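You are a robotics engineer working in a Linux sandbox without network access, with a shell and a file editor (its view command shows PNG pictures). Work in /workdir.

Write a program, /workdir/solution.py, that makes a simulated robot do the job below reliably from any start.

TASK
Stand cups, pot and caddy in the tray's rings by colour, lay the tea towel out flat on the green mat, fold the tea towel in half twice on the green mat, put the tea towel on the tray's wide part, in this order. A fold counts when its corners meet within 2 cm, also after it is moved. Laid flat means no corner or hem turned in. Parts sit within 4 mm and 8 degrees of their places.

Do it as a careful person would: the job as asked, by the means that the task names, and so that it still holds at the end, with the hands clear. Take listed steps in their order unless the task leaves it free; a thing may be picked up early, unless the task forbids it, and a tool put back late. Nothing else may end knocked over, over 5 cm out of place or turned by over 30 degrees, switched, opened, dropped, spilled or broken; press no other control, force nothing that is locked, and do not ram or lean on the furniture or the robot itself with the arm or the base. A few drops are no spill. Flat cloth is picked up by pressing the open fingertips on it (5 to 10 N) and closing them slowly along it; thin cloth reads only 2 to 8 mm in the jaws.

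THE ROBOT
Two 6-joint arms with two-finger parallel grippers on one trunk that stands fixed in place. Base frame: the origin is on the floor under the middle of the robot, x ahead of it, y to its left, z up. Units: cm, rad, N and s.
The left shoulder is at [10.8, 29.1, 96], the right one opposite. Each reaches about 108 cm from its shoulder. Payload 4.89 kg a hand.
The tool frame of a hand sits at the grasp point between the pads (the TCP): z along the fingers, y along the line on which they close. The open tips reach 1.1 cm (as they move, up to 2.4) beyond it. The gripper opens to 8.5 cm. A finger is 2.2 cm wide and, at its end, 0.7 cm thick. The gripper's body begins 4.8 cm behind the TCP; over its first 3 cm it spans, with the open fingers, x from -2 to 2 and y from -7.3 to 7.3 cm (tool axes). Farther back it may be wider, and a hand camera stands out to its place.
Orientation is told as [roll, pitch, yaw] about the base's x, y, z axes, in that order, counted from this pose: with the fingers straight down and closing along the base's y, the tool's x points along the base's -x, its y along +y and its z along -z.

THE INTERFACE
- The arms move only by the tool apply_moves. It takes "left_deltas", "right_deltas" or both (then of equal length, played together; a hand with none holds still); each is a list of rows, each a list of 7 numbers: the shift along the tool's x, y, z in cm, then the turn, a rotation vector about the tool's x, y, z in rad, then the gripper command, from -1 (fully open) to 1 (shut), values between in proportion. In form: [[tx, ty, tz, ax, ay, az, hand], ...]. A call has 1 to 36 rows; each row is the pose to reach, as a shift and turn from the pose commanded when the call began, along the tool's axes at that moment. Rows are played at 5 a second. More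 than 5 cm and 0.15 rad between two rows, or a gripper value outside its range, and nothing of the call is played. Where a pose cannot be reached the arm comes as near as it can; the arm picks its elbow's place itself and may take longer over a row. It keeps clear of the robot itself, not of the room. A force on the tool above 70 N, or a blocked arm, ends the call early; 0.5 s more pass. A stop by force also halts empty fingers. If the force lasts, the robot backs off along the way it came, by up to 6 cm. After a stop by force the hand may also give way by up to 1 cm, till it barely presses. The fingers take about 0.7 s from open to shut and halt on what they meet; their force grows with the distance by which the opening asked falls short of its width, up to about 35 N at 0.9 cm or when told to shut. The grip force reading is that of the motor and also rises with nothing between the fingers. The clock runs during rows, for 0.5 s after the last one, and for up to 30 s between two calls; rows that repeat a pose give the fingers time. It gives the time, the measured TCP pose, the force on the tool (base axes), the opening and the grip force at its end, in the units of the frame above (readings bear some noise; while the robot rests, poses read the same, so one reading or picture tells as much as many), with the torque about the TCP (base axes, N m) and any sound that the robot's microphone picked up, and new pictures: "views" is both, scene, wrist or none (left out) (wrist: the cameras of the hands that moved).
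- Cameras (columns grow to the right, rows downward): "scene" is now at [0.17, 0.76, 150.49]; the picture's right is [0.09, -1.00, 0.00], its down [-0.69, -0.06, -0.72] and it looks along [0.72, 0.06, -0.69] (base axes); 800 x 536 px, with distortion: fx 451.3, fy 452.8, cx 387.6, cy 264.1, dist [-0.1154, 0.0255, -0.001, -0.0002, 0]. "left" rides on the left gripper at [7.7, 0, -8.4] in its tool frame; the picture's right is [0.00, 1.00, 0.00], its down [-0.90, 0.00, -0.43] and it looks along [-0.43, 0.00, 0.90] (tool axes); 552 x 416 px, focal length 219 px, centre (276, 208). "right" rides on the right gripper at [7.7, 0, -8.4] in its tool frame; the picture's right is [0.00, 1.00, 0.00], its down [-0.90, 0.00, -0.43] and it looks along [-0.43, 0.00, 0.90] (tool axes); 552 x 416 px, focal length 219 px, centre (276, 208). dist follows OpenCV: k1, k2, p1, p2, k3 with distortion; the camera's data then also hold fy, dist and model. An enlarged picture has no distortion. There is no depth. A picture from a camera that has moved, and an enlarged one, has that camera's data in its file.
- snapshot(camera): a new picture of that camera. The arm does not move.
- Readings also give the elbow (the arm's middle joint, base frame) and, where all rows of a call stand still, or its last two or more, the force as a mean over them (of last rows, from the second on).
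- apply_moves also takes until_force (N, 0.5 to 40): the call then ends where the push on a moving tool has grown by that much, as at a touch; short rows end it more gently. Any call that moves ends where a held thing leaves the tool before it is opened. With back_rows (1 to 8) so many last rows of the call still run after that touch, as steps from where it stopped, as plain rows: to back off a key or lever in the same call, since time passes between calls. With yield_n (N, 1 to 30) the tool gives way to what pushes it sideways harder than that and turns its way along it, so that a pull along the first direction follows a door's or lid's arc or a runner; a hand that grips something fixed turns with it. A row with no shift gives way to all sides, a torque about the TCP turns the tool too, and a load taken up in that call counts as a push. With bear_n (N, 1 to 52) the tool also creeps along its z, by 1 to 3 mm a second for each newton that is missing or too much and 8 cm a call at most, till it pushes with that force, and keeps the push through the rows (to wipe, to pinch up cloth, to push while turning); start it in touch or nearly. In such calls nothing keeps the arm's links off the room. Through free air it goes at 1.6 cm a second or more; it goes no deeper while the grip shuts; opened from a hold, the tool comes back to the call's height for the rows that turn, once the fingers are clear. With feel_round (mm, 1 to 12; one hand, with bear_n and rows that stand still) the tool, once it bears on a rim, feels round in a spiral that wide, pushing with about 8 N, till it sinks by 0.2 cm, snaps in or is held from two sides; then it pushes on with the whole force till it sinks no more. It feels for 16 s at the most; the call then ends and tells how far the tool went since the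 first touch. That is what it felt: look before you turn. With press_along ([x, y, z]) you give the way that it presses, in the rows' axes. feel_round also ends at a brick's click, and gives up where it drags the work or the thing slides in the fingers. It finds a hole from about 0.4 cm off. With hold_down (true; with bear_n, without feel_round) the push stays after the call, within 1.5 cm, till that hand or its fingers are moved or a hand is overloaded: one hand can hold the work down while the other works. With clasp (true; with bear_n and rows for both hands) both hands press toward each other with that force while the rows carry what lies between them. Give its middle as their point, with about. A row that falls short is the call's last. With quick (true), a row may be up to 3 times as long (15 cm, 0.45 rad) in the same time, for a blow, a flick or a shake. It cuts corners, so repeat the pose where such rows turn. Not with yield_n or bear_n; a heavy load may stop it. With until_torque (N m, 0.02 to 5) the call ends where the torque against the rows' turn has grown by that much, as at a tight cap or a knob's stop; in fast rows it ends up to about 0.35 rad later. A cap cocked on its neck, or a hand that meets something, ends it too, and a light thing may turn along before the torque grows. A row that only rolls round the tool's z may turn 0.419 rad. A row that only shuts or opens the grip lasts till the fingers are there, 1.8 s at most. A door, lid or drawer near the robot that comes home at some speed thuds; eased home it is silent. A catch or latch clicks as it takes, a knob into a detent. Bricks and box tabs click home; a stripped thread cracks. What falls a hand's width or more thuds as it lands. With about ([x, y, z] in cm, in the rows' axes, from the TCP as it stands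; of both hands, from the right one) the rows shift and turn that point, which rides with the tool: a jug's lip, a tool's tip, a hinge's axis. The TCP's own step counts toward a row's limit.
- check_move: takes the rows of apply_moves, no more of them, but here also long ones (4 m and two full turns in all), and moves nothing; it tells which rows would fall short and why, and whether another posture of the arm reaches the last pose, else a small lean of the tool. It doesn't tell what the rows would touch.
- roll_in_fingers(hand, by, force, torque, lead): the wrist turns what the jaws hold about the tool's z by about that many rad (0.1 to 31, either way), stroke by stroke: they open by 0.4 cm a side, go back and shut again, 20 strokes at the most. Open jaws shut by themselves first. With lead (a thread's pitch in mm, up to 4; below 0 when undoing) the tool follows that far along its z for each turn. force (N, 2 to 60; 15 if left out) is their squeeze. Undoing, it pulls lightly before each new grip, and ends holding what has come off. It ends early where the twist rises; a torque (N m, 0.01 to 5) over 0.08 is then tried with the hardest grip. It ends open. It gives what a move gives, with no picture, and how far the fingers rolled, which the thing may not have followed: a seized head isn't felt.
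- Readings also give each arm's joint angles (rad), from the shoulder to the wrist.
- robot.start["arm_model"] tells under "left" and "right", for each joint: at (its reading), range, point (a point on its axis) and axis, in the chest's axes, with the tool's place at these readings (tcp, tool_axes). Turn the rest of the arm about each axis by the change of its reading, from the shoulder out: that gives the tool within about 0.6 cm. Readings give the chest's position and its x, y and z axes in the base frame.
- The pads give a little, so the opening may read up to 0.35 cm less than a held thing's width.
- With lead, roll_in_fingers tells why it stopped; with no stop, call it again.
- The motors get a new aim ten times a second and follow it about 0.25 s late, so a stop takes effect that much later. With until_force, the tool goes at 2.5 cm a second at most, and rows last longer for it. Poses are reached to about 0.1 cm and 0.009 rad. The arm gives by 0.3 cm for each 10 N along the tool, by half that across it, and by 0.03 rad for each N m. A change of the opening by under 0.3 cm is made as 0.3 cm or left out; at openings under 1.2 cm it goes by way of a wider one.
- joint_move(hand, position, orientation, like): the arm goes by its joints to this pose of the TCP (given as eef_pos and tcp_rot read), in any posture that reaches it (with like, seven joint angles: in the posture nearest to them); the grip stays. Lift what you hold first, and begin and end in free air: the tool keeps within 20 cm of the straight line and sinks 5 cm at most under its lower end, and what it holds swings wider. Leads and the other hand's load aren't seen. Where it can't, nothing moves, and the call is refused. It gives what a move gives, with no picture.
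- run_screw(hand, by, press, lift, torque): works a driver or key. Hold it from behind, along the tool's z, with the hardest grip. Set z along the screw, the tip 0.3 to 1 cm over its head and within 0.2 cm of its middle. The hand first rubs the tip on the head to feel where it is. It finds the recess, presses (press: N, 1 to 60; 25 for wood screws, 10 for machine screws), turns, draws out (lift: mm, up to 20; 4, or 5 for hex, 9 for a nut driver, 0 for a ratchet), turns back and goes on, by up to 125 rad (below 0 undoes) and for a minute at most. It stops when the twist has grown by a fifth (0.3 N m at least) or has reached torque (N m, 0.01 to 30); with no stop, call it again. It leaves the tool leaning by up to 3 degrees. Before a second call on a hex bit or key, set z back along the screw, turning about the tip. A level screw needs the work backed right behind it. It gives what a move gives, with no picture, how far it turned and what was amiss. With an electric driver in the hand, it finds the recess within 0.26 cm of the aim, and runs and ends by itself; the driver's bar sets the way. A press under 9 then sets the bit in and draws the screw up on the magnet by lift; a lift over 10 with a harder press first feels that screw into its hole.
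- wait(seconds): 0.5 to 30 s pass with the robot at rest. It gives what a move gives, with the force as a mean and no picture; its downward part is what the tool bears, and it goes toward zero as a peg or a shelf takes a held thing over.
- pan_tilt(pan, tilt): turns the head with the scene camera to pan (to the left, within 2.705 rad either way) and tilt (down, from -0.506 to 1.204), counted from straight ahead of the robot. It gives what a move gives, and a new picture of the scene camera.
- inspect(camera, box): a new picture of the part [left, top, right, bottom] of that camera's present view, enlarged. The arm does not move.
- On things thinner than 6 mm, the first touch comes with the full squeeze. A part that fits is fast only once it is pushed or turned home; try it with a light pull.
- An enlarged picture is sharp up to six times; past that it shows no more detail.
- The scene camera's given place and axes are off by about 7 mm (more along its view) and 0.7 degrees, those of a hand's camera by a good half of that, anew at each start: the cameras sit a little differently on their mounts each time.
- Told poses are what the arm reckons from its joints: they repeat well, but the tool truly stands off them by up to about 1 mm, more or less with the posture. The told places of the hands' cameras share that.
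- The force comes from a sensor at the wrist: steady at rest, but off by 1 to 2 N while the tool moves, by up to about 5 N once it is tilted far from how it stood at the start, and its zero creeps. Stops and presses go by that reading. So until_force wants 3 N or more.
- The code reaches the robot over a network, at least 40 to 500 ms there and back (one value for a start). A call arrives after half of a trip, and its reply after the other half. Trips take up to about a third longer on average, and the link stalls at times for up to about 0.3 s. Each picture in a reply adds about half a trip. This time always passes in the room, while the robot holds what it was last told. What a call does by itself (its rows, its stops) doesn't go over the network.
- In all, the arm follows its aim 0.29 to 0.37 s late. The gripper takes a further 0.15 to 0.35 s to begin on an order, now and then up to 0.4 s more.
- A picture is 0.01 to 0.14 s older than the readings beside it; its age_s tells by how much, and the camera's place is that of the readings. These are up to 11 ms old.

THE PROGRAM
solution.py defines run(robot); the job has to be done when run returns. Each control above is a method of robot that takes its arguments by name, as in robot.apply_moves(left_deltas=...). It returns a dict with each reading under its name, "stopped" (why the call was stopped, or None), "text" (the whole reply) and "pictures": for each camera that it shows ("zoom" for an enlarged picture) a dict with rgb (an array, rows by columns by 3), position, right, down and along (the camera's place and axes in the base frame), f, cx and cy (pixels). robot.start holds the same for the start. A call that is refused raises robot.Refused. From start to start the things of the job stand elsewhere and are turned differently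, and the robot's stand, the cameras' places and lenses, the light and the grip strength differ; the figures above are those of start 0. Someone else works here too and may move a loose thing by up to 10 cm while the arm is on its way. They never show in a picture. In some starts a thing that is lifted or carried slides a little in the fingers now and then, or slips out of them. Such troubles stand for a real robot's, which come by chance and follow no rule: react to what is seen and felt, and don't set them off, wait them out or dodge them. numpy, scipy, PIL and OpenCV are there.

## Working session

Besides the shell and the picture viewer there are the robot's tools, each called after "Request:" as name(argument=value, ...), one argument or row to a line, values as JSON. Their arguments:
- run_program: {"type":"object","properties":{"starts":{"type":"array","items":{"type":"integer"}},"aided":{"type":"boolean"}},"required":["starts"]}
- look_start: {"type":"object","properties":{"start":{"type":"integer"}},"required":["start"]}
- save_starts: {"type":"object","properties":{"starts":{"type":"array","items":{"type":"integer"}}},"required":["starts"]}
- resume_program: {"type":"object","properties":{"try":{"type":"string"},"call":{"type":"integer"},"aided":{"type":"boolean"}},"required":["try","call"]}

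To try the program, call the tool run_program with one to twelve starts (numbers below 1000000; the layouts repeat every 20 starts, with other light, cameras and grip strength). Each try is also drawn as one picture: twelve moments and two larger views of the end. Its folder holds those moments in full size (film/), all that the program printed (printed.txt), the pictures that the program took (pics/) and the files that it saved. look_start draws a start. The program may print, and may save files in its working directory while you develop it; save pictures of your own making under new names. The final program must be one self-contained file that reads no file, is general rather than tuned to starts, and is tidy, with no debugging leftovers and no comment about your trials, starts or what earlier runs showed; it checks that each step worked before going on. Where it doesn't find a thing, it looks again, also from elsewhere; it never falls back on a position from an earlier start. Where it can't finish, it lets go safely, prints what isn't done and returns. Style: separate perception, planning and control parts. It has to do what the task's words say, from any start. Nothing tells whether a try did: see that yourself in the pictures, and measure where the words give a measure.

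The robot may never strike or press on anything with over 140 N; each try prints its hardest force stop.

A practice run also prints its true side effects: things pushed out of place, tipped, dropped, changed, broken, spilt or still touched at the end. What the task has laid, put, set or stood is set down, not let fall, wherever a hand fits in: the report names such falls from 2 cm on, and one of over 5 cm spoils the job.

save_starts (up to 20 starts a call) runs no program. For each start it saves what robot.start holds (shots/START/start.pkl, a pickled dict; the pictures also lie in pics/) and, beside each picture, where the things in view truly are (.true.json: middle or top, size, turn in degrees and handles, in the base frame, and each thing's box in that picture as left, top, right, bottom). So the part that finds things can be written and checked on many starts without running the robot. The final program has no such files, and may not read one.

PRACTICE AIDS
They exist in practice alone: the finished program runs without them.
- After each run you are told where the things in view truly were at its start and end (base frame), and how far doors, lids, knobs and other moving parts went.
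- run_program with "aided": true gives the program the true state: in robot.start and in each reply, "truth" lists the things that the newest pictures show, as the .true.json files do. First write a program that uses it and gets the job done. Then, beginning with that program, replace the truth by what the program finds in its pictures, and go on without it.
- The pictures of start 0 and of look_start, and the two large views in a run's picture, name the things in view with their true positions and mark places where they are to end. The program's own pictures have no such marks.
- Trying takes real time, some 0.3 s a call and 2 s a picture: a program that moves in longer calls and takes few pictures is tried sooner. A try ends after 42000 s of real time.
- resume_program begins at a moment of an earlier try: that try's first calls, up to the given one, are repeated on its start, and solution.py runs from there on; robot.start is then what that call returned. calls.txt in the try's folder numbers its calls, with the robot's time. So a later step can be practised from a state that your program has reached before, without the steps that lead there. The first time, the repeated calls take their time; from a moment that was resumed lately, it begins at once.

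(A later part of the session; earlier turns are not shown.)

```bash
cd /workdir; cat src/62* src/70* src/72*
```

```text
# ======================================================================================
# Control: pinching, stretching, sliding and letting go of cloth
# ======================================================================================

PINCH_PRESS, SLIDE_PRESS, SPREAD_PRESS = 8.0, 5.0, 4.0


def set_fingertips_down(rig, poses, clear_z):
    """Brings the hands by way of a clear height to just above the poses."""
    rig.rise(poses, clear_z, BRISK)
    rig.move({hand: [pose.raised_to(clear_z), pose.shifted(3.5 * UP)]
              for hand, pose in poses.items()})
    rig.move({hand: [pose.shifted(0.4 * UP)] for hand, pose in poses.items()}, GENTLE)


def take_cloth(rig, pinches, clear_z, lead=(0.0, 0.0)):
    """Presses the open fingertips on the cloth, shuts them and checks that they hold it."""
    for hand, pinch in pinches.items():
        rig.preset([hand], pinch.opening)
    set_fingertips_down(rig, {hand: pinch.pose for hand, pinch in pinches.items()}, clear_z)
    rig.sweep_jaws(pinches, 0.0, PINCH_PRESS, lead)
    if not all(holds_cloth(rig, hand) for hand in pinches):
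        raise Trouble("the fingers did not catch the towel")


def holds_cloth(rig, hand):
    return rig.asked[hand] == 0.0 and rig.opening(hand) > 0.12


def carry_cloth(rig, paths, pace):
    rig.move(paths, pace)
    if not all(holds_cloth(rig, hand) for hand in paths):
        raise Trouble("the towel slipped out of the fingers")


def pull_taut(rig):
    """Moves the hands apart along y until the cloth between them is taut; returns its span."""
    def span():
        return rig.tip("left")[1] - rig.tip("right")[1]

    shift = at_height(LEFTWARD * max(math.hypot(TOWEL_LENGTH, TOWEL_WIDTH) - span(), 0.0) / 2, 0.0)
    paths = {hand: [rig.pose(hand), rig.pose(hand).shifted(SIDE[hand] * shift)] for hand in HANDS}
    rig.play(path_rows(paths, 0.3), until_force=3.0)
    if not all(holds_cloth(rig, hand) for hand in HANDS):
        raise Trouble("the towel slipped out of the fingers")
    return span()


def slide_cloth(rig, slides, clear_z):
    """Presses the open fingertips on the cloth at the first poses and slides it to the last."""
    rig.preset(slides, PINCH_OPENINGS[1])
    set_fingertips_down(rig, {hand: first for hand, (first, _) in slides.items()}, clear_z)
    rows = path_rows({hand: [first.shifted(0.4 * UP), last.shifted(0.4 * UP)]
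                      for hand, (first, last) in slides.items()}, GENTLE)
    rig.play({hand: [rig.pose(hand)] * 3 + poses for hand, poses in rows.items()}, bear_n=SLIDE_PRESS)
    rig.rise(slides, clear_z)


def release_cloth(rig, hands, clear_z):
    """Opens the jaws and draws the fingers back along themselves, then up."""
    rig.grip(hands, 2.8)
    rig.move({hand: [pose.shifted(-5.0 * pose.axes[:, 2])]
              for hand in hands for pose in [rig.pose(hand)]}, 2.0)
    rig.rise(hands, clear_z, BRISK)


# ======================================================================================
# The job: getting to know the table
# ======================================================================================

@dataclass
class Table:
    z: float
    mat: Rectangle

    @property
    def clear_z(self):
        """The height at which a hand passes over everything on the table."""
        return self.z + 13.0

    @property
    def near_x(self):
        return self.mat.centre[0] - self.mat.width / 2

    @property
    def left_y(self):
        return self.mat.centre[1] + self.mat.length / 2

    @property
    def tray_side(self):
        """The corners of the region that holds the tray, the things and the heaped towel."""
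        return self.mat.centre + (-32.0, 0.0), self.mat.centre + (32.0, 75.0)


def locate_mat(rig):
    """The table with its rough height, and the head's view of it; looked for from several places."""
    for attempt, (x, y) in enumerate(((60.0, -15.0), (68.0, -35.0), (62.0, 0.0))):
        rig.move({"left": [PARKED["left"]], "right": [Pose([x, y, 108.0])]})
        from_hand = rig.look("right")
        rig.park(HANDS)
        if attempt:
            rig.turn_head(0.2 * (-1) ** attempt, 0.8)
        from_head = rig.look("scene")
        z = guess_table_height(from_head, from_hand)
        mat = z and find_mat(from_head, z)
        if mat:
            return Table(z, mat), from_head
    raise Trouble("the green mat was not found")


def touch_table(rig, table):
    """The table's exact height, felt with the fingertips on the mat."""
    def tip_at(z):
        return Pose.placing(tip_reach(3.0) * UP, at_height(table.mat.point(-0.3, 0.4), z), 0.0, (0, 0))

    rig.preset(["right"], 3.0)
    rig.go("right", tip_at(table.z + 15), tip_at(table.z + 7))
    if not rig.go_until_touch("right", tip_at(table.z - 7), pace=0.4):
        raise Trouble("the table was not felt under the mat")
    z = rig.tip("right")[2]
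    rig.rise(["right"], z + 15)
    return z


def calibrate_cameras(rig, table):
    """Finds each camera's colour cast and true mounting; returns the mat's exact outline."""
    targets = {"right": table.mat.point(-0.4, 0.45), "left": table.mat.point(0.75, 0.4)}
    pictures = {hand: [] for hand in targets}
    rig.preset(HANDS, FULLY_OPEN)
    for station in ((36, 1.1, -0.15), (30, 0.4, 0.4), (44, 0.0, 0.0), (38, -1.1, -0.1)):
        rig.move({hand: [rig.arms[hand].viewpoint(at_height(target, table.z), *station)]
                  for hand, target in targets.items()})
        for hand in targets:
            pictures[hand].append(rig.picture(hand))
    rig.park(HANDS)
    pictures["scene"] = [rig.picture("scene", at_height(table.mat.corners(3.0), table.z))]
    mat = table.mat
    for camera, shots in pictures.items():
        opening = FULLY_OPEN if camera in HANDS else None
        white = table_white([View(shot, opening=opening) for shot in shots], mat, table.z)
        mount, mat, misfit = calibrate_mount(shots, white, opening, mat, table.z)
        if misfit > 1.0:
            raise Trouble(f"the {camera} camera does not show the mat's edges clearly")
        rig.whites[camera], rig.mounts[camera] = white, mount
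    return mat


def measure_table(rig):
    table, view = locate_mat(rig)
    table.z = touch_table(rig, table)
    table.mat = find_mat(view, table.z) or table.mat
    table.mat = calibrate_cameras(rig, table)
    return table


# ======================================================================================
# The job: cups, pot and caddy into their rings
# ======================================================================================

@dataclass
class TeaSet:
    """The tray, the kind that each ring is meant for, and the things that were found."""
    tray: Tray
    kinds: list
    things: list
    towel_spots: np.ndarray

    def seated(self, ring):
        return next((thing for thing in self.things if thing.kind is self.kinds[ring]
                     and distance(thing.foot[:2], self.tray.seat(ring)[:2]) < 0.45), None)

    @property
    def loose(self):
        seated = [self.seated(ring) for ring in range(4)]
        return [thing for thing in self.things if thing not in seated]

    def obstacles_for(self, thing):
        return Obstacles(self.tray, [other for other in self.things if other is not thing],
                         self.towel_spots)


def view_tray_side(rig, table, variant):
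    """Views of the tray's side of the table from the head and from two places of the left hand."""
    low, high = table.tray_side
    middle = at_height([(low[0] + high[0]) / 2, table.left_y + 12], table.z)
    swing = 0.35 * (0, 1, -1)[variant % 3]
    rig.park(["left"])
    views = [rig.look("scene", at_height(list(itertools.product(
        (low[0] + 4, high[0] - 2), (table.left_y - 12, table.left_y + 42))), table.z))]
    for aside, yaw in ((8.0, swing - 0.5), (-8.0, swing + 0.5)):
        rig.go("left", rig.arms["left"].viewpoint(middle + (0, aside, 0), 38.0, yaw, 0.15))
        views.append(rig.look("left"))
    return views


def survey_tea_set(rig, table, variant, known=None):
    """Finds the tray and the things. Rings that things hide keep the kinds known before."""
    views = view_tray_side(rig, table, variant)
    tray, fit = refine_tray(views, known.tray, known.things) if known else (None, 0.0)
    tray = tray if fit > 0.5 else find_tray(views, *table.tray_side, table.z)
    kinds = tray and (known.kinds if known else ring_kinds(views, tray))
    if not kinds:
        raise Trouble("the tray and its rings were not found")
    return TeaSet(tray, kinds, find_things(views, *table.tray_side, tray),
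                  stripe_spots(views[0], *table.tray_side, table.z + 2.0))


def holds_thing(rig, kind):
    return rig.asked["left"] + 0.15 < rig.opening("left") < 2 * kind.radius + 0.2


def pick_up(rig, thing, grasp, table):
    """Looks at the thing from close by, grips it and lifts it to the carrying height."""
    width, rise = 2 * thing.kind.radius, (table.z + CARRY_HEIGHT - thing.foot[2]) * UP
    rig.preset(["left"], width + PICK_GAP)
    rig.go("left", grasp.pose(thing.foot + rise))
    view = rig.look("left")
    seen = refine_thing([view], thing, 1.0)
    if seen.score < 0.4 or colour_share([view], thing.kind, seen.foot[None])[0] < 0.45:
        raise Trouble(f"the {thing.kind.name} is no longer where it was")
    thing.foot = seen.foot
    if rig.go_until_touch("left", grasp.pose(thing.foot + 5.0 * UP), grasp.pose(thing.foot),
                          pace=0.5, force=6.0):
        raise Trouble(f"the fingers met something above the {thing.kind.name}")
    rig.grip(["left"], width - SQUEEZE)
    if not holds_thing(rig, thing.kind):
        raise Trouble(f"the {thing.kind.name} is not between the fingers")
    rig.go("left", grasp.pose(thing.foot + rise), pace=2.0)


def sight_ring(rig, tea_set, thing, grasp):
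    """Updates the tray's pose from the hand's camera; returns the held foot in tool axes."""
    view, pose = rig.look("left"), rig.pose("left")
    meant = Thing(thing.kind, pose.place_of(grasp.foot_in_hand))
    held = refine_thing([view], meant, 1.3, np.array([pose.axes[:, 1], UP]))
    held = held if held.score > 0.5 else meant
    others = [other for other in tea_set.things if other is not thing]
    tray, fit = refine_tray([view], tea_set.tray, others + [held], reach=0.6)
    if fit < 0.35:
        raise Trouble("the tray is no longer where it was")
    tea_set.tray = tray
    return (held.foot - pose.position) @ pose.axes


def lower_into_ring(rig, tea_set, thing, ring, grasp):
    """Steers the held thing over its ring by sight and lowers it till it stands on the floor."""
    def over_seat(height):
        return grasp.holding(in_hand, tea_set.tray.seat(ring) + height * UP)

    def on_floor():
        return rig.pose("left").place_of(in_hand)[2] < tea_set.tray.floor_z + 0.35

    in_hand = grasp.foot_in_hand
    rig.go("left", over_seat(CARRY_HEIGHT - Tray.FLOOR), pace=STEADY)
    in_hand = sight_ring(rig, tea_set, thing, grasp)
    for _ in range(2):
        rig.go("left", over_seat(1.9), pace=1.5)
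        in_hand = sight_ring(rig, tea_set, thing, grasp)
        rig.go_until_touch("left", over_seat(1.3), over_seat(-0.7), pace=0.2)
        if not on_floor():
            rig.feel_for_hole("left")
        if on_floor() and holds_thing(rig, thing.kind):
            return tea_set.tray.seat(ring)
    raise Trouble(f"the {thing.kind.name} does not go into its ring")


def let_go_of(rig, kind):
    rig.grip(["left"], 2 * kind.radius + RELEASE_GAP)
    rig.go("left", rig.pose("left").shifted((CARRY_HEIGHT - Tray.FLOOR) * UP), pace=2.0)


def put_back(rig, thing, grasp, table):
    above = grasp.pose(at_height(thing.foot, table.z + CARRY_HEIGHT))
    rig.rise(["left"], above.position[2])
    rig.go("left", above, pace=STEADY)
    rig.go_until_touch("left", grasp.pose(thing.foot - 0.5 * UP), pace=0.4)
    let_go_of(rig, thing.kind)


def fill_ring(rig, table, tea_set, ring):
    """Brings the handiest loose thing of the ring's kind into the ring."""
    kind, arm = tea_set.kinds[ring], rig.arms["left"]
    plans = [(*plan_carry(arm, thing, tea_set.tray.seat(ring), tea_set.obstacles_for(thing)), thing)
             for thing in tea_set.loose if thing.kind is kind]
    cost, at_pick, at_ring, thing = min(plans, key=lambda plan: plan[0], default=(math.inf,) * 4)
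    if cost == math.inf:
        raise Trouble(f"no {kind.name} was found within reach")
    pick_up(rig, thing, at_pick, table)
    try:
        thing.foot = lower_into_ring(rig, tea_set, thing, ring, at_ring)
    except Trouble:
        if holds_thing(rig, kind):
            put_back(rig, thing, at_pick, table)
        raise
    let_go_of(rig, kind)


def seat_tea_set(rig, table, tea_set=None):
    """Fills the rings until a fresh look shows each thing in its own; returns that look."""
    for attempt in range(10):
        try:
            tea_set = survey_tea_set(rig, table, attempt, tea_set)
            empty = [ring for ring in ring_order(rig.arms["left"], tea_set.tray)
                     if not tea_set.seated(ring)]
            if not empty:
                return tea_set
            for ring in empty:
                fill_ring(rig, table, tea_set, ring)
        except Trouble as trouble:
            print(f"Looking again: {trouble}.")
        rig.rise(["left"], table.z + 22)
        rig.preset(["left"], FULLY_OPEN)
    raise Trouble("not all of the cups, pot and caddy could be stood in their rings")
```

```bash
cd /workdir; cat src/74* src/76* src/90* exp/dev.py exp/y2.py
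```

```text
# ======================================================================================
# The job: laying the towel out flat
# ======================================================================================

def flat_middle(table):
    """Where the spread towel's middle is meant to be: on the mat's near part, in easy reach."""
    return np.array([table.near_x + 4.0 + TOWEL_WIDTH / 2, table.mat.centre[1]])


def look_at_mat(rig, table):
    """The towel as the right hand's camera sees it from above the mat."""
    middle = flat_middle(table) + 1.5 * AHEAD
    rig.move({"left": [Pose([table.near_x + 5.0, table.left_y + 22.0, table.z + 24.0], -0.6)],
              "right": [rig.arms["right"].viewpoint(at_height(middle, table.z), 52.0)]})
    frame = Rectangle(middle + 2.0 * AHEAD, LEFTWARD, table.mat.length + 4, 48.0)
    view = rig.look("right", at_height(frame.corners(), table.z))
    return TowelView(view, table.mat, table.z, is_green)


def draw_out(rig, table, hand, pinch):
    """Lifts the pinched towel till it hangs freely and draws it out across the mat."""
    other = HANDS[1 - HANDS.index(hand)]
    hang = math.hypot(TOWEL_LENGTH, TOWEL_WIDTH) - 3.0
    drag = 7.0 if hand == "left" else 0.0  # only on the tray's side is the table free by the mat
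    last = np.array([table.near_x + 7.0, table.mat.centre[1] - SIDE[hand] * 20.5])
    turned = turn_between(pinch.ridge, TRAIL[hand])
    rig.rise([other], table.z + 20, BRISK)
    rig.go(other, PARKED[other])
    carry_cloth(rig, {hand: [
        pinch.at(pinch.spot, table.z + 12), pinch.at(pinch.spot, table.z + hang + 1, turned / 2),
        *(pinch.at(last + (hang + drag - gone) * TRAIL[hand], table.z + height, turned)
          for gone, height in [(0.0, hang + 1), *laying_track(hang, drag, 1.6)])]}, 4.0)
    release_cloth(rig, [hand], table.clear_z)


def fetch_towel(rig, table, tea_set, misses):
    """Brings the towel from the tray's side of the table onto the mat."""
    rig.park(HANDS)
    spots = stripe_spots(rig.look("scene"), *table.tray_side, table.z + 2.0)
    middle = spots.mean(axis=0) if len(spots) > 3 else np.mean(table.tray_side, axis=0)
    for standoff in (46.0, 30.0):
        rig.go("left", rig.arms["left"].viewpoint(at_height(middle, table.z), standoff, 0.0, -0.2))
        spots = stripe_spots(rig.look("left"), middle - 30, middle + 30, table.z + 1.0, 0.25)
        if len(spots) < 40:
            raise Trouble("the towel was not found")
        middle = spots[spots[:, 1] > np.median(spots[:, 1])].mean(axis=0)
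    pinch = plan_fetch(rig.arms["left"], spots, tea_set.obstacles_for(None), misses)
    if pinch is None:
        raise Trouble("the fingers cannot get at the towel")
    misses.places.append(pinch.spot)
    take_cloth(rig, {"left": pinch}, table.clear_z)
    draw_out(rig, table, "left", pinch)


def spread_out(rig, table, pinches, way):
    """Lifts the towel with both hands, pulls it taut and lays it out; returns the way it went.

    If it turns out to be held by its diagonal, it is laid toward the robot, with its tips drawn
    in so that they stay on the mat.
    """
    take_cloth(rig, pinches, table.clear_z)
    hold, hang, drag, middle = Hold(pinches), TOWEL_WIDTH - 4.2, 8.0, flat_middle(table)
    hold.span -= 1.5
    carry_cloth(rig, hold.paths(hold.lifting(middle, math.pi / 2, table.z, hang + 2.5)), 4.0)
    hold.span = pull_taut(rig) - 0.5
    by_diagonal = hold.span > TOWEL_LENGTH
    way = -AHEAD if by_diagonal else way
    stations = [(middle + (gone - (hang + drag) / 2) * way, table.z + height, math.pi / 2)
                for gone, height in [(0.0, hang + 2.5), *laying_track(hang, drag, 2.0)]]
    carry_cloth(rig, hold.paths(stations[:1]), STEADY)
    carry_cloth(rig, hold.paths(stations[1:]), STEADY)
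    if by_diagonal:
        hold.span = TOWEL_LENGTH - 1.0
        carry_cloth(rig, hold.paths(stations[-1:]), GENTLE)
    release_cloth(rig, HANDS, table.clear_z)
    return way


def slide_into_place(rig, table, towel, way, least):
    """Slides the towel over the mat, which also rolls out a trailing hem that is turned under."""
    goal = flat_middle(table) + TOWEL_WIDTH / 2 * way
    slide_cloth(rig, plan_slide(rig.arms, towel, way, goal[0], least, table.z), table.clear_z)


def flat_outline(towel, table):
    """The towel's rectangle if it lies open and square on the mat, with nothing turned in."""
    if towel.area < 0.95 * TOWEL_AREA:
        return None
    outline, misfit = towel.rectangle()
    whole = outline.length > TOWEL_LENGTH - 0.8 and outline.width > TOWEL_WIDTH - 0.7
    handy = abs(outline.along[1]) > 0.94 and outline.centre[0] < flat_middle(table)[0] + 5.0
    return outline if whole and handy and misfit < 1.0 else None


def open_further(rig, table, towel, misses, by_one_tip):
    """Takes the towel on the mat by two tips if two are far enough apart, else by one.

    Returns the way in which both hands laid it out, if they did.
    """
    pinches, way = plan_spread(rig.arms, towel, table.z, misses)
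    if pinches and not by_one_tip:
        misses.places += [pinch.spot for pinch in pinches.values()]
        return spread_out(rig, table, pinches, way)
    lift = plan_lift(rig.arms, towel, table.z, misses)
    if lift is None:
        raise Trouble("no tip of the towel is within reach")
    hand, pinch = lift
    misses.places.append(pinch.spot)
    take_cloth(rig, {hand: pinch}, table.clear_z)
    draw_out(rig, table, hand, pinch)
    return None


def free_hands(rig, table):
    """After a mishap: lets go of the towel, laying it down first if a hand has it in the air."""
    aloft = [hand for hand in HANDS if holds_cloth(rig, hand) and rig.tip(hand)[2] > table.z + 4][:1]
    release_cloth(rig, [hand for hand in HANDS if hand not in aloft and (
        holds_cloth(rig, hand) or rig.tip(hand)[2] < table.z + 6)], table.clear_z)
    for hand in aloft:
        pinch = Pinch(rig.arms[hand], rig.tip(hand)[:2], TRAIL[hand], 0.0, rig.pose(hand))
        try:
            draw_out(rig, table, hand, pinch)
        except Trouble:
            release_cloth(rig, [hand], table.clear_z)


def lay_flat(rig, table, tea_set):
    """Works on the towel until a fresh look shows it flat on the mat; returns its outline."""
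    misses, laid, pushed, lifts = Misses(), None, False, 0
    for _ in range(30):
        try:
            towel = look_at_mat(rig, table)
            outline = flat_outline(towel, table)
            if outline:
                return outline
            way, laid = laid, None
            if towel.area < 120:
                fetch_towel(rig, table, tea_set, misses)
            elif towel.is_open and way is not None:
                slide_into_place(rig, table, towel, -way, 6.5)
            elif towel.is_open and not pushed and towel.outline[:, 0].min() < table.near_x + 0.7:
                pushed = True
                slide_into_place(rig, table, towel, AHEAD, 3.0)
            else:
                laid = open_further(rig, table, towel, misses, lifts % 4 == 3 and not towel.is_open)
                pushed, lifts = False, lifts + 1
            misses = Misses()
        except Trouble as trouble:
            print(f"Looking again: {trouble}.")
            free_hands(rig, table)
    raise Trouble("the towel could not be laid flat")


# ======================================================================================
# The job: folding the towel and putting it on the tray
# ======================================================================================

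def folded_outline(towel, length, width, leeway):
    """The rectangle of a folded towel, provided that its layers lie on each other."""
    if towel.area < 0.7 * length * width:
        raise Trouble("the towel does not lie as it was folded")
    outline, misfit = towel.rectangle()
    if max(outline.length - length, outline.width - width, misfit) > leeway:
        raise Trouble("the folded towel's corners do not meet")
    return outline


def fold_at(rig, table, pinches, first, way, bearing, hang, lean):
    """Lifts the towel by its crease so that the halves hang together, and lays them out."""
    if pinches is None:
        raise Trouble("the towel's middle line is out of reach")
    take_cloth(rig, pinches, table.clear_z)
    hold = Hold(pinches)
    hold.span -= 0.1
    carry_cloth(rig, hold.paths(hold.lifting(first, bearing, table.z, hang + 2.0)), STEADY)
    carry_cloth(rig, hold.paths([
        (first + gone * way, table.z + height, bearing, -lean * min(gone / hang, 1.0) * way)
        for gone, height in laying_track(hang, 8.0, 1.0 + lean)]), 2.5)
    release_cloth(rig, HANDS, table.clear_z)


def fold_first(rig, table, flat):
    """Halves the towel's length; the crease ends on the left. Returns the new outline.

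    The half that ends underneath takes the longer way round the bend at the fingers, so the
    crease is pinched a little off the middle.
    """
    leftward = flat.along * np.sign(flat.along[1])
    pinches = plan_crease(rig.arms, flat.centre - 0.4 * leftward, left_of(leftward), flat.width,
                          table.z, 1)
    first = flat_middle(table) - 1.5 * AHEAD - 15.0 * LEFTWARD
    fold_at(rig, table, pinches, first, LEFTWARD, math.pi, (TOWEL_LENGTH - PINCH_OPENINGS[1]) / 2, 0.0)
    return folded_outline(look_at_mat(rig, table), TOWEL_WIDTH, TOWEL_LENGTH / 2, 3.0)


def fold_second(rig, table, half):
    """Halves the towel's width; the crease ends on the near side. Returns the new outline."""
    away = half.along * np.sign(half.along[0])
    pinches = plan_crease(rig.arms, half.centre + 0.45 * away, left_of(away), half.width, table.z, 2)
    first = np.array([table.near_x + 25.0, half.centre[1]])
    fold_at(rig, table, pinches, first, -AHEAD, math.pi / 2, (TOWEL_WIDTH - PINCH_OPENINGS[2]) / 2, 0.6)
    return folded_outline(look_at_mat(rig, table), TOWEL_LENGTH / 2, TOWEL_WIDTH / 2, 3.0)


def sight_tray(rig, table, tea_set):
    """Looks with the head whether the tray still stands where it did, and notes it if not."""
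    view = rig.look("scene", at_height(tea_set.tray.footprint.corners(8.0), table.z))
    if refine_tray([view], tea_set.tray, tea_set.things)[1] < 0.35:
        tea_set.tray = find_tray([view], *table.tray_side, table.z) or tea_set.tray


def tow_onto_tray(rig, table, tea_set, packet):
    """Tows the folded towel by its closed end into the wide part and smooths the pinch out."""
    def tow(part):
        spare = opening / 2 * way_into(tea_set.tray)  # room for the move that opens the pinch
        carry_cloth(rig, {"left": [
            pinch.at(place + spare, z, bearing - angle_of(way)).shifted(-at_height(spare, 0.0))
            for place, z, bearing in towing_track(tea_set.tray, start, angle_of(way), lead)[part]]}, 2.5)

    way, opening = packet.along * np.sign(packet.along[1]), PINCH_OPENINGS[4]
    lead = packet.length / 2 - 2.2 - opening
    start = packet.centre + lead * way
    pinch, _ = plan_pinch(rig.arms["left"], start + opening / 2 * way, -left_of(way), table.z + 0.3,
                          opening)
    if pinch is None:
        raise Trouble("the folded towel is out of reach")
    rig.park(["right"])
    sight_tray(rig, table, tea_set)
    take_cloth(rig, {"left": pinch}, table.clear_z, way)
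    tow(slice(None, -10))
    sight_tray(rig, table, tea_set)
    tow(slice(-10, None))
    rig.sweep_jaws(["left"], opening, SPREAD_PRESS, way_into(tea_set.tray))
    rig.rise(["left"], table.clear_z)


def look_at_wide_part(rig, tray):
    place = tray.wide_part
    rig.go("left", rig.arms["left"].viewpoint(at_height(place.centre, tray.floor_z), 32.0))
    return TowelView(rig.look("left", at_height(place.corners(2.0), tray.floor_z)), place,
                     tray.floor_z, is_wood)


def fold_onto_tray(rig, table, tea_set):
    """Spreads, folds and moves the towel; begins anew if a fold or the move goes wrong."""
    for _ in range(4):
        flat = lay_flat(rig, table, tea_set)
        try:
            packet = fold_second(rig, table, fold_first(rig, table, flat))
            tow_onto_tray(rig, table, tea_set, packet)
            folded_outline(look_at_wide_part(rig, tea_set.tray), TOWEL_LENGTH / 2, TOWEL_WIDTH / 2, 4.0)
            return
        except Trouble as trouble:
            print(f"Beginning anew with the towel: {trouble}.")
            free_hands(rig, table)
    raise Trouble("the towel could not be folded and put on the tray")


# ======================================================================================
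# The job as a whole
# ======================================================================================

def withdraw(rig):
    """Opens the jaws where they are and takes the hands up and away."""
    for hand in HANDS:
        try:
            if rig.asked[hand] < rig.opening(hand) - 0.07:
                rig.grip([hand], min(rig.opening(hand) + 2.0, FULLY_OPEN))
            rig.rise([hand], PARKED[hand].position[2] - 10.0)
            rig.park([hand])
        except Trouble as trouble:
            print(f"The {hand} hand could not be taken away: {trouble}.")


def run(robot):
    rig = Rig(robot)
    to_do = ["stand cups, pot and caddy in their rings",
             "spread the towel, fold it twice and put it on the tray",
             "make sure that cups, pot and caddy still stand in their rings"]
    try:
        table = measure_table(rig)
        tea_set = seat_tea_set(rig, table)
        del to_do[0]
        fold_onto_tray(rig, table, tea_set)
        del to_do[0]
        seat_tea_set(rig, table, tea_set)
        print("Done.")
    except Trouble as trouble:
        print(f"Stopped: {trouble}. Not done: {'; '.join(to_do)}.")
    withdraw(rig)

# ---------------- development wrapper (not part of the final program) ----------------
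import time as _time, pickle as _pickle, traceback as _tb, builtins as _b, os as _os
np.set_printoptions(precision=2, suppress=True, linewidth=200)
_LOG = open('log.txt', 'a'); _b.print('WALL', _time.strftime('%H:%M:%S'), file=_LOG); _T0 = _time.time(); TRUTH = {}; CAP = [6500]
START = int(_os.getcwd().split('start')[-1].split('_')[0]) if 'start' in _os.getcwd() else -1
def log(*a): _b.print(*a, file=_LOG, flush=True)
def print(*a): log('PRINT', *a); _b.print(*a)
class _Spy:
    def __init__(s, robot):
        s.r = robot; s.start = robot.start; s.Refused = robot.Refused; s.n = 0; s.pics = 0; s.note(robot.start)
    def note(s, reply):
        t = reply.get('truth')
        if t:
            TRUTH['all'] = t
            for x in t: TRUTH[x['name']] = x
    def __getattr__(s, name):
        def call(**kw):
            if _time.time() - _T0 > CAP[0]: raise RuntimeError('dev time cap')
            s.n += 1; r = getattr(s.r, name)(**kw); s.note(r)
            if name in ('snapshot', 'inspect'):
                s.pics += 1; t = TRUTH.get('tea towel', {})
                log(f"{s.n:3d} pic {kw['camera']}", 'towel', t.get('own_corners'), t.get('lies_open'), t.get('top_z'))
            else:
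                hs = [h for h in HANDS if h + '_deltas' in kw]
                n = len(kw[hs[0] + '_deltas']) if hs else 0
                log(f"{s.n:3d} real {_time.time()-_T0:4.0f} t {r['time']:5.1f} n{n}", *[f"{h[0]} {r[h+'_eef_pos']} {np.array(r[h+'_tcp_rot'])} F{r[h+'_ft_force']} w{r[h+'_width']} g{r[h+'_gripper_force']}" for h in hs],
                    (r['stopped'] or '')[:70], *[x[:150] for x in r['text'].split('\n') if 'reach' in x or 'short' in x or 'sound' in x])
            return r
        return call
def _traced(name, show):
    f = globals().get(name)
    if f is None: return
    def g(*a, **k):
        r = f(*a, **k)
        try: log('   >', name, show(r, *a))
        except Exception as e: log('   >', name, 'show failed', e)
        return r
    globals()[name] = g
_NM = {'cup': 'small tea cup', 'pot': 'sugar pot', 'caddy': 'tea caddy'}
def _err(t):
    c = [x for x in TRUTH.get('all', []) if x['name'] == _NM[t.kind.name]]
    if not c: return ''
    x = min(c, key=lambda x: distance(x['centre'][:2], t.foot[:2]))
    return f"err {t.foot - np.r_[x['centre'][:2], x['foot_top_z'][0]]} tilt {x['tilt']}"
def _terr(t):
    x = TRUTH.get('tea tray')
    return x and f"err {t.centre - x['centre'][:2]} {math.degrees(wrap(t.yaw - math.radians(x['yaw']))):.1f}"
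_depth = [0]
_traced('touch_table', lambda r, *a: r)
_traced('calibrate_mount', lambda r, *a: (r[0], r[1].centre, round(r[2], 2)))
_traced('survey_tea_set', lambda r, *a: [(t.kind.name, t.foot, round(t.score, 2), _err(t)) for t in r.things])
_traced('refine_tray', lambda r, *a: (r[0].centre, round(r[1], 2), _terr(r[0])))
_traced('plan_carry', lambda r, *a: r)
_rt = refine_thing
def refine_thing(views, *a, **k):
    r = _rt(views, *a, **k)
    if len(views) == 1: log('   > refine_thing', r.kind.name, r.foot, 'from', a[0].foot, round(r.score, 2), _err(r))
    return r
_P = lambda ps: ps and {h: p and (p.spot, 'yaw', round(p.pose.yaw, 2), 'lean', p.pose.lean, 'op', p.opening) for h, p in ps.items()}
_traced('plan_spread', lambda r, *a: (_P(r[0]), r[1]))
_traced('plan_lift', lambda r, *a: r and _P({r[0]: r[1]}))
_traced('plan_fetch', lambda r, *a: _P({'left': r}))
_traced('plan_crease', lambda r, *a: _P(r))
_traced('plan_slide', lambda r, *a: {h: [p.position[:2] for p in v] for h, v in r.items()})
_traced('pull_taut', lambda r, *a: r)
_traced('flat_outline', lambda r, *a: r)
_N = [0]
def tc(): return np.array(TRUTH['tea towel']['own_corners'])[:, :2]
def _spread():
    if 'tea towel' not in TRUTH: return ''
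    c = tc()
    return f"SPREAD {np.round([distance(c[i], c[j]) for i, j in ((0, 1), (2, 3), (0, 3), (1, 2), (0, 2), (1, 3))], 1)}"
def draw_towel(tw, k=1):
    im = np.clip(tw.top.rgb * tw.top.seen[..., None], 0, 255).astype(np.uint8).copy(); tips = tw.tips() if len(tw.outline) else []
    P = lambda p: tuple(int(round(v)) for v in ((p - tw.top.low) / tw.CELL)[::-1])
    for t in tips:
        c = (255, 0, 0) if t.likeness > .6 else (255, 160, 0)
        cv2.line(im, P(t.place), P(t.place + 3 * t.along), c, 1)
    if 'tea towel' in TRUTH:
        for c in tc(): cv2.circle(im, P(c), 2, (255, 0, 255), 1)
    im = np.ascontiguousarray(im[::-1, ::-1]); H, W = im.shape[:2]
    for t in tips:
        x, y = P(t.place - 2 * unit(t.along + t.across)); cv2.putText(im, f"{t.likeness:.2f}".replace('0.', '.'), (W - x - 14, H - y + 4), 0, 0.4, (255, 255, 255))
    _N[0] += 1; cv2.putText(im, f"{START}/{_N[0]}", (4, 14), 0, 0.5, (255, 255, 0)); cv2.imwrite(f'top{_N[0]:02d}.png', im[:, :, ::-1])
    r, mf = tw.rectangle() if len(tw.outline) else (None, 0)
    return f"top{_N[0]} area {tw.area:.0f} " + (f"{r.centre} {r.length:.1f} x {r.width:.1f} dir {math.degrees(angle_of(r.along)):.0f} misfit {mf:.1f} " if r else '') + _spread()
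_traced('look_at_mat', lambda r, *a: draw_towel(r))
_traced('look_at_wide_part', lambda r, *a: draw_towel(r))
def _staged(name):
    f = globals().get(name)
    if f is None: return
    def g(*a, **k):
        log('STAGE', name, 'after call', a[0].robot.n)
        if name == 'fold_onto_tray': _keep(a[0], a[1], tea_set=_pack(a[2]))
        return f(*a, **k)
    globals()[name] = g
for _n in 'fold_onto_tray fetch_towel spread_out slide_into_place open_further fold_first fold_second tow_onto_tray free_hands seat_tea_set withdraw'.split(): _staged(_n)
def _pack(ts): return dict(tray=ts.tray.__dict__, kinds=[k.name for k in ts.kinds], things=[(t.kind.name, t.foot) for t in ts.things], spots=ts.towel_spots)
def _unpack(d):
    K = {k.name: k for k in KINDS}
    return TeaSet(Tray(**d['tray']), [K[n] for n in d['kinds']], [Thing(K[n], f) for n, f in d['things']], d['spots'])
def _keep(rig, table, **more):
    _pickle.dump(dict(start={k: v for k, v in rig.robot.start.items() if k in ('arm_model', 'chest position', 'pictures')}, mounts=rig.mounts, whites=rig.whites, z=table.z, mat=table.mat.__dict__, **more), open('state.pkl', 'wb'))
def _restore(robot, folder):
    st = _pickle.load(open(f'/workdir/runs/{folder}/state.pkl', 'rb'))
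    robot.start = dict(robot.start, **st['start']); rig = Rig(robot); rig.mounts, rig.whites = st['mounts'], st['whites']
    rig.asked = {h: (0.0 if rig.opening(h) < 1.5 else rig.opening(h)) for h in HANDS}
    return rig, Table(st['z'], Rectangle(**st['mat'])), st
#EXTRA#
_run = run
def run(robot):
    try: _run(_Spy(robot))
    except BaseException:
        log(_tb.format_exc()); raise
    log('END real', round(_time.time() - _T0))
# full chain, fail fast; DROPS starts: drop things on their way and photograph the outcome
CAP[0] = 5400; DROPS = (22, 24)
_fh = free_hands; _tr = [0]
def free_hands(rig, table):
    _tr[0] += 1
    if _tr[0] > 4: raise RuntimeError('dev: fifth trouble')
    _fh(rig, table)
_lm = look_at_mat
def look_at_mat(rig, table):
    if _N[0] > 14: raise RuntimeError('dev: too many looks')
    return _lm(rig, table)
_lf = lay_flat; _nlf = [0]
def lay_flat(*a):
    _nlf[0] += 1
    if _nlf[0] > 1: raise Trouble('dev: one attempt only')
    return _lf(*a)
def drop_tests(robot):
    rig = Rig(robot); table = measure_table(rig); ts = survey_tea_set(rig, table, 0); rng = np.random.default_rng(START); arm = rig.arms['left']
    _keep(rig, table, tea_set=_pack(ts)); out = []; CAP[0] = 3000
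    def truths(): return [x for x in TRUTH['all'] if x['name'] in _NM.values()]
    for n in range(16):
        K = {v: k for k, v in _NM.items()}; KK = {k.name: k for k in KINDS}
        if n == 0: now = truths()
        things = [Thing(KK[K[x['name']]], np.r_[x['centre'][:2], x['foot_top_z'][0]]) for x in now]
        up = [t for t, x in zip(things, now) if x['tilt'] < 4 and (n < 4 or True)]
        if not up: break
        ts.things = things; thing = up[n % len(up)]
        ring = int(rng.choice([i for i in range(4) if ts.kinds[i] is thing.kind])); goal = ts.tray.seat(ring)
        if distance(goal[:2], thing.foot[:2]) < 12: goal = np.r_[table.near_x + rng.uniform(8, 30), table.left_y + 3, table.z]
        try:
            cost, a, b = plan_carry(arm, thing, goal, ts.obstacles_for(thing))
            if cost == math.inf: cost, a, b = plan_carry(arm, thing, thing.foot, ts.obstacles_for(thing))
            if cost == math.inf: continue
            pick_up(rig, thing, a, table)
            rows = path_rows({'left': [rig.pose('left'), b.pose(at_height(goal, table.z + CARRY_HEIGHT))]}, STEADY)['left']
            k = max(0, int(rng.uniform(0.45, 1.0) * len(rows)) - 2); base = rig.pose('left'); w = rig.asked['left']
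            rig.reply = robot.apply_moves(left_deltas=[rig.row(base, p, w if i < k else w + 1.8) for i, p in enumerate(rows[:k + 4])]); rig.preset(['left'], FULLY_OPEN)
        except Trouble as e: log('trouble', e); rig.preset(['left'], FULLY_OPEN)
        where = rig.tip('left'); rig.rise(['left'], table.z + 22); pics = []
        _pic = rig.picture
        def rec(cam, fr=None):
            p = _pic(cam, fr); pics.append((cam, p)); return p
        rig.picture = rec; view_tray_side(rig, table, n); now = truths()
        log('DROP', n, thing.kind.name, 'from', thing.foot, 'hand', where, [(K[x['name']], x['centre'], x['tilt']) for x in now])
        near = min(now, key=lambda x: distance(x['centre'][:2], where[:2]) + 50 * (K[x['name']] != thing.kind.name))
        if near['tilt'] > 3 or near['foot_top_z'][0] > table.z + 0.9:
            for yaw in (-1.3, 0.0, 1.3):
                try: rig.go('left', arm.viewpoint(np.array(near['centre']), 24.0, yaw, 0.2)); rig.picture('left')
                except Trouble as e: log('trouble', e)
        del rig.picture
        out.append(dict(n=n, kind=thing.kind.name, where=where, near=near, truth=now, pics=pics)); _pickle.dump(out, open('drops.pkl', 'wb'))
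if START in DROPS: run = drop_tests
```

```bash
cd /workdir; cat tmp/st.sh tmp/mont.py; for s in 1 12 0; do echo == $s; tmp/st.sh 021_start$s | cut -c1-230; done
```

```text
#!/bin/bash
# st.sh RUN: towel-stage summary
sed -n '/STAGE fold_onto_tray/,$p' /workdir/runs/$1/log.txt | grep -E 'STAGE|> (look|pull|plan_sp|plan_li|plan_cr)|PRINT|n1[1-9] .* w0\.[0-9]* g.*(w0|$)' | sed -e 's/np.float64(\([^)]*\))/\1/g; s/array(\(\[[^]]*\]\))/\1/g; s/\([0-9]\.[0-9]\)[0-9]\+/\1/g; s/, /,/g; s/  */ /g; s/look_at_mat //; s/,.lean.,\[[-0. ,]*\]//g' | grep -v 'STAGE open_f\|STAGE spread_out\| real ' | cut -c1-${2:-170}
import sys
from PIL import Image, ImageDraw
def mont(files, out, cols=3, w=None):
    ims=[Image.open(f).convert('RGB') for f in files]
    if w: ims=[im.resize((w,int(im.height*w/im.width)),Image.LANCZOS) for im in ims]
    cw=max(i.width for i in ims); ch=max(i.height for i in ims)
    rows=(len(ims)+cols-1)//cols
    W=Image.new('RGB',(cw*cols,ch*rows)); d=ImageDraw.Draw(W)
    for k,(im,f) in enumerate(zip(ims,files)):
        W.paste(im,((k%cols)*cw,(k//cols)*ch)); d.text(((k%cols)*cw+3,(k//cols)*ch+2),f.replace('runs/','').replace('pics/','').replace('.png',''),fill=(255,255,0),stroke_width=1,stroke_fill=(0,0,0))
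    W.save(out)
if __name__=='__main__':
    mont(sys.argv[3:],'/workdir/tmp/m.png',int(sys.argv[1]),int(sys.argv[2]) or None)
== 1
STAGE fold_onto_tray after call 91
 > top1 area 0 SPREAD [ 9.5 9.2 17.1 21.1 25.8 11.9]
STAGE fetch_towel after call 93
 > top2 area 427 [ 64.9 -19.9] 42.3 x 11.9 dir 61 misfit 7.4 SPREAD [18.9 15.6 32.9 23.4 42.1 17.7]
 > plan_spread ({'left': ([78.1,-5.4],'yaw',-2.1,'op',3.5),'right': ([ 59. ,-39.3],'yaw',1.0,'op',3.5)},[1.,0.])
 > pull_taut 47.4
 > top3 area 628 [ 61.1 -13.8] 43.0 x 15.6 dir 90 misfit 7.2 SPREAD [21.3 18.9 39.2 40. 47.9 24.4]
 > plan_spread ({'left': ([56.3, 6.8],'yaw',-1.2,'op',3.5),'right': ([ 69.4,-27.6],'yaw',1.9,'op',3.5)},[1.,0.])
 > pull_taut 40.0
 > top4 area 1030 [ 79.1 -14.8 ] 42.7 x 24.7 dir 83 misfit 4.2 SPREAD [25.5 15.5 43.5 42.6 48. 46.9]
STAGE slide_into_place after call 135
 > top5 area 1232 [ 71.3 -15. ] 42.9 x 28.7 dir 82 misfit 1.5 SPREAD [29.4 23.3 42.4 42.8 49.1 50.9]
STAGE slide_into_place after call 141
 > top6 area 1235 [ 73.8 -15.8] 43.3 x 28.6 dir 88 misfit 1.3 SPREAD [29.2 23.1 43.5 43. 49.4 51.5]
 > plan_spread ({'left': ([63.5, 4.4],'yaw',-1.6,'op',3.5),'right': ([ 60.9,-35.4],'yaw',1.5,'op',3.5)},[-1.,-0.])
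 > pull_taut 40.7
 > top7 area 1073 [ 66.1 -15.1] 43.7 x 24.2 dir 89 misfit 1.4 SPREAD [22.3 22.6 43.1 43.3 49.3 48.1]
STAGE slide_into_place after call 159
 > top8 area 1209 [ 72.0 -15.4] 43.7 x 27.4 dir 91 misfit 0.5 SPREAD [25.9 26.2 43. 43.4 50.8 50.1]
 > plan_spread ({'left': ([60.4, 4.2],'yaw',-1.5,'op',3.5),'right': ([ 60.9,-35.5],'yaw',1.5,'op',3.5)},[-1.,-0.])
 > pull_taut 40.6
 > top9 area 1079 [ 66.2 -15.1] 43.8 x 24.3 dir 90 misfit 1.3 SPREAD [22.3 24.7 42.5 43.4 49.2 48.7]
STAGE slide_into_place after call 177
 > top10 area 1205 [ 71.7 -15.1] 43.6 x 27.4 dir 90 misfit 0.6 SPREAD [25.9 26. 43. 43.5 50.7 50.1]
 > plan_spread ({'left': ([60.4, 4.4],'yaw',-1.5,'op',3.5),'right': ([ 60.5,-35.1],'yaw',1.5,'op',3.5)},[-1.,-0.])
 > pull_taut 40.3
 > top11 area 1083 [ 66.1 -14.9 ] 43.7 x 24.4 dir 90 misfit 1.2 SPREAD [22. 24.7 42.4 43.4 49. 48.7]
STAGE slide_into_place after call 195
 > top12 area 1214 [ 71.9 -15.1] 43.7 x 27.5 dir 91 misfit 0.5 SPREAD [25.9 26.3 42.9 43.5 50.7 50.2]
 > plan_spread ({'left': ([60.5, 4.5],'yaw',-1.5,'op',3.5),'right': ([ 60.8,-35.2],'yaw',1.5,'op',3.5)},[-1.,-0.])
 > pull_taut 40.4
 > top13 area 1085 [ 66.2 -15.2] 43.8 x 24.5 dir 90 misfit 1.1 SPREAD [22.4 24.9 42.5 43.5 49.2 48.9]
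STAGE slide_into_place after call 213
 > top14 area 1214 [ 71.8 -15.4] 43.6 x 27.5 dir 91 misfit 0.5 SPREAD [26. 26.4 43. 43.5 50.8 50.3]
 > plan_spread ({'left': ([60.4, 4.2],'yaw',-1.5,'op',3.5),'right': ([ 60.6,-35.5],'yaw',1.5,'op',3.5)},[-1.,-0.])
 > pull_taut 40.5
 > top15 area 1079 [ 66.2 -15.1] 43.8 x 24.4 dir 90 misfit 1.1 SPREAD [23.6 22.4 42.4 43.5 49.3 48.2]
STAGE slide_into_place after call 231
== 12
STAGE fold_onto_tray after call 82
 > top1 area 0 SPREAD [ 9.6 11.2 16.9 21.4 27.5 10.3]
STAGE fetch_towel after call 84
 > top2 area 511 [ 71.4 -18.5] 46.9 x 13.8 dir 56 misfit 10.4 SPREAD [17.7 10.8 41.3 31. 48.7 24.5]
 > plan_spread ({'left': ([74.1,-2.3],'yaw',-1.8,'op',3.5),'right': ([ 62.5,-40.3],'yaw',1.3,'op',3.5)},[-1.,-0.])
 > pull_taut 42.5
 > top3 area 1079 [ 71.0 -14.2] 42.8 x 25.4 dir 87 misfit 2.3 SPREAD [18.8 26.4 42.7 42.1 49.2 46.6]
STAGE slide_into_place after call 113
 > top4 area 1220 [ 76.7 -15.1 ] 43.2 x 27.9 dir 91 misfit 1.6 SPREAD [21.7 29.5 43.1 41.8 49.5 49.3]
 > plan_spread ({'left': ([88.7, 4.6],'yaw',-1.6,'op',3.5),'right': ([ 86.9 ,-34.5],'yaw',1.5,'op',3.5)},[1.,0.])
 > pull_taut 40.3
 > top5 area 1066 [ 82.6 -16.0] 43.6 x 24.2 dir 90 misfit 0.9 SPREAD [19.4 21.4 43.2 42.2 48.8 45.8]
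STAGE slide_into_place after call 131
 > top6 area 1155 [ 75.3 -16.2] 43.6 x 26.3 dir 90 misfit 1.4 SPREAD [22.4 23.4 43.1 41.7 49.6 46.7]
 > plan_spread ({'left': ([86.2, 3.6],'yaw',-1.6,'op',3.5),'right': ([ 84.6,-36.2],'yaw',1.5,'op',3.5)},[1.,0.])
 > pull_taut 40.1
 > top7 area 1195 [ 81.9 -15.7] 43.5 x 27.0 dir 92 misfit 2.0 SPREAD [25.4 27.9 43.4 40.7 51.7 47.8]
STAGE slide_into_place after call 149
 > top8 area 1279 [ 76.6 -16. ] 43.5 x 29.2 dir 90 misfit 1.5 SPREAD [27.9 29. 43.4 41.3 52.6 49.4]
 > plan_spread ({'left': ([64.3, 3.5],'yaw',-1.5,'op',3.5),'right': ([ 64.6,-36.4],'yaw',1.5,'op',3.5)},[-1.,-0.])
 > pull_taut 40.5
 > top9 area 1052 [ 71.4 -14.8] 43.7 x 23.8 dir 90 misfit 1.4 SPREAD [20.9 24.3 42.7 42. 49.2 46.8]
STAGE slide_into_place after call 167
 > top10 area 1189 [ 77.2 -14.9] 43.5 x 27.0 dir 91 misfit 0.9 SPREAD [24.9 26.6 43.1 41.6 50.9 48.2]
 > plan_spread ({'left': ([65.7, 4.5],'yaw',-1.5,'op',3.5),'right': ([ 66.8,-35.3],'yaw',1.6,'op',3.5)},[-1.,-0.])
 > pull_taut 40.6
 > top11 area 1063 [ 71.6 -15.1] 43.7 x 24.0 dir 90 misfit 1.7 SPREAD [21.6 24.9 42.4 42. 49.2 47.2]
STAGE slide_into_place after call 185
 > top12 area 1193 [ 77.1 -15.3] 43.6 x 27.1 dir 91 misfit 0.9 SPREAD [24.9 26.6 43. 41.5 50.9 48. ]
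 > plan_spread ({'left': ([65.6, 3.8],'yaw',-1.5,'op',3.5),'right': ([ 66.8,-35.6],'yaw',1.6,'op',3.5)},[-1.,-0.])
 > pull_taut 40.3
 > top13 area 1074 [ 71.5 -14.9] 43.8 x 24.2 dir 90 misfit 1.3 SPREAD [22. 25.1 42.5 42.7 49.2 48.1]
STAGE slide_into_place after call 203
 > top14 area 1203 [ 77.0 -15.1] 43.6 x 27.3 dir 91 misfit 0.6 SPREAD [26.1 26.2 43.1 42.9 50.9 49.8]
 > plan_spread ({'left': ([65.6 , 4.4],'yaw',-1.5,'op',3.5),'right': ([ 66.3,-35.4],'yaw',1.5,'op',3.5)},[-1.,-0.])
 > pull_taut 40.6
 > top15 area 1078 [ 71.4 -15.0] 43.8 x 24.3 dir 90 misfit 1.4 SPREAD [22.5 25. 42.5 43.1 49.3 48.5]
STAGE slide_into_place after call 221
== 0
STAGE fold_onto_tray after call 91
 > top1 area 0 SPREAD [ 8.9 12.3 19.2 22.3 27.8 11.5]
STAGE fetch_towel after call 93
 > top2 area 445 [ 77.5 -20.1] 40.4 x 13.1 dir 70 misfit 5.4 SPREAD [21.7 2.9 40.6 21. 42. 20.1]
 > plan_spread ({'left': ([79.6,-2.3],'yaw',-1.7,'op',3.5),'right': ([ 68.7,-39.4],'yaw',1.3,'op',3.5)},[-1.,-0.])
 > pull_taut 40.9
 > top3 area 675 [ 72.1 -13.7] 42.8 x 16.8 dir 92 misfit 6.1 SPREAD [25.5 1.2 42.6 40.4 43.8 39.6]
 > plan_spread ({'left': ([71.4, 5.6 ],'yaw',-1.1,'op',3.5),'right': ([ 84.1,-24.3],'yaw',1.9,'op',3.5)},[1.,0.])
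 > pull_taut 41.1
 > top4 area 892 [ 91.6 -12.8] 43.0 x 22.4 dir 74 misfit 7.2 SPREAD [27. 7.4 43.6 41.5 37.7 48.9]
 > plan_spread (None,None)
 > plan_lift {'right': ([ 77.7,-28.2],'yaw',0.4,'op',3.5)}
 > top5 area 573 [ 78.3 -16.4] 45.3 x 14.7 dir 123 misfit 9.7 SPREAD [20.5 23.9 27.5 30.8 50.9 7. ]
 > plan_spread ({'left': ([69.7, 7.0],'yaw',-1.1,'op',3.5),'right': ([ 88.0,-35.1],'yaw',1.9,'op',3.5)},[-1.,-0.])
 > plan_lift {'right': ([ 88.0,-35.1],'yaw',1.7,'op',3.5)}
 > top6 area 461 [ 76.6 -16.2] 47.0 x 11.0 dir 101 misfit 6.2 SPREAD [21.5 19.5 31.2 30.5 50.6 11.7]
 > plan_spread ({'left': ([69.6, 7.2],'yaw',-1.0,'op',3.5),'right': ([ 81.4,-19.3],'yaw',2.0,'op',3.5)},[-1.,-0.])
 > pull_taut 32.3
 > top7 area 597 [ 72.1 -21.7] 34.9 x 17.4 dir 85 misfit 3.9 SPREAD [14.1 25. 27.3 33.6 42.3 28. ]
 > plan_spread ({'left': ([ 82.0,-10.7],'yaw',-1.8,'lean',[-0.0,-0.1],'op',3.5),'right': ([ 75.0,-38.6],'yaw',1.3,'op',3.5)},[1.,0.])
PRINT Looking again: the fingers did not catch the towel.
STAGE free_hands after call 171
 > top8 area 614 [ 72.3 -21.6] 36.9 x 18.0 dir 86 misfit 5.9 SPREAD [15.1 24.4 29.3 32.8 44.1 26.9]
 > plan_spread ({'left': ([ 80.7,-12.0],'yaw',-1.7,'lean',[-0.0,-0.1 ],'op',4.2),'right': ([ 78.0,-38.4],'yaw',1.4,'op',3.5)},[1.,0.])
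PRINT Looking again: the fingers did not catch the towel.
STAGE free_hands after call 179
 > top9 area 649 [ 72.7 -21.0] 37.4 x 19.1 dir 84 misfit 6.8 SPREAD [15.3 22.4 30.1 32.8 44.4 26.3]
 > plan_spread ({'left': ([67.5,-3.3],'yaw',-1.2,'op',3.5),'right': ([ 77.7,-38.6],'yaw',1.9,'op',4.2)},[-1.,-0.])
 > pull_taut 45.9
 > top10 area 702 [ 71.9 -14.2] 45.3 x 17.0 dir 90 misfit 8.1 SPREAD [22. 29. 39.8 36.9 52.4 17.8]
 > plan_spread ({'left': ([66.0, 7.4],'yaw',-1.2,'op',3.5),'right': ([ 77.9 ,-25.9],'yaw',1.9,'op',3.5)},[-1.,-0.])
 > pull_taut 39.9
```

```bash
cd /workdir; python3 tmp/mont.py 4 400 runs/021_start1/top0[2-9].png runs/021_start12/top0[3-9].png runs/021_start12/top10.png
```

```text
(no output)
```

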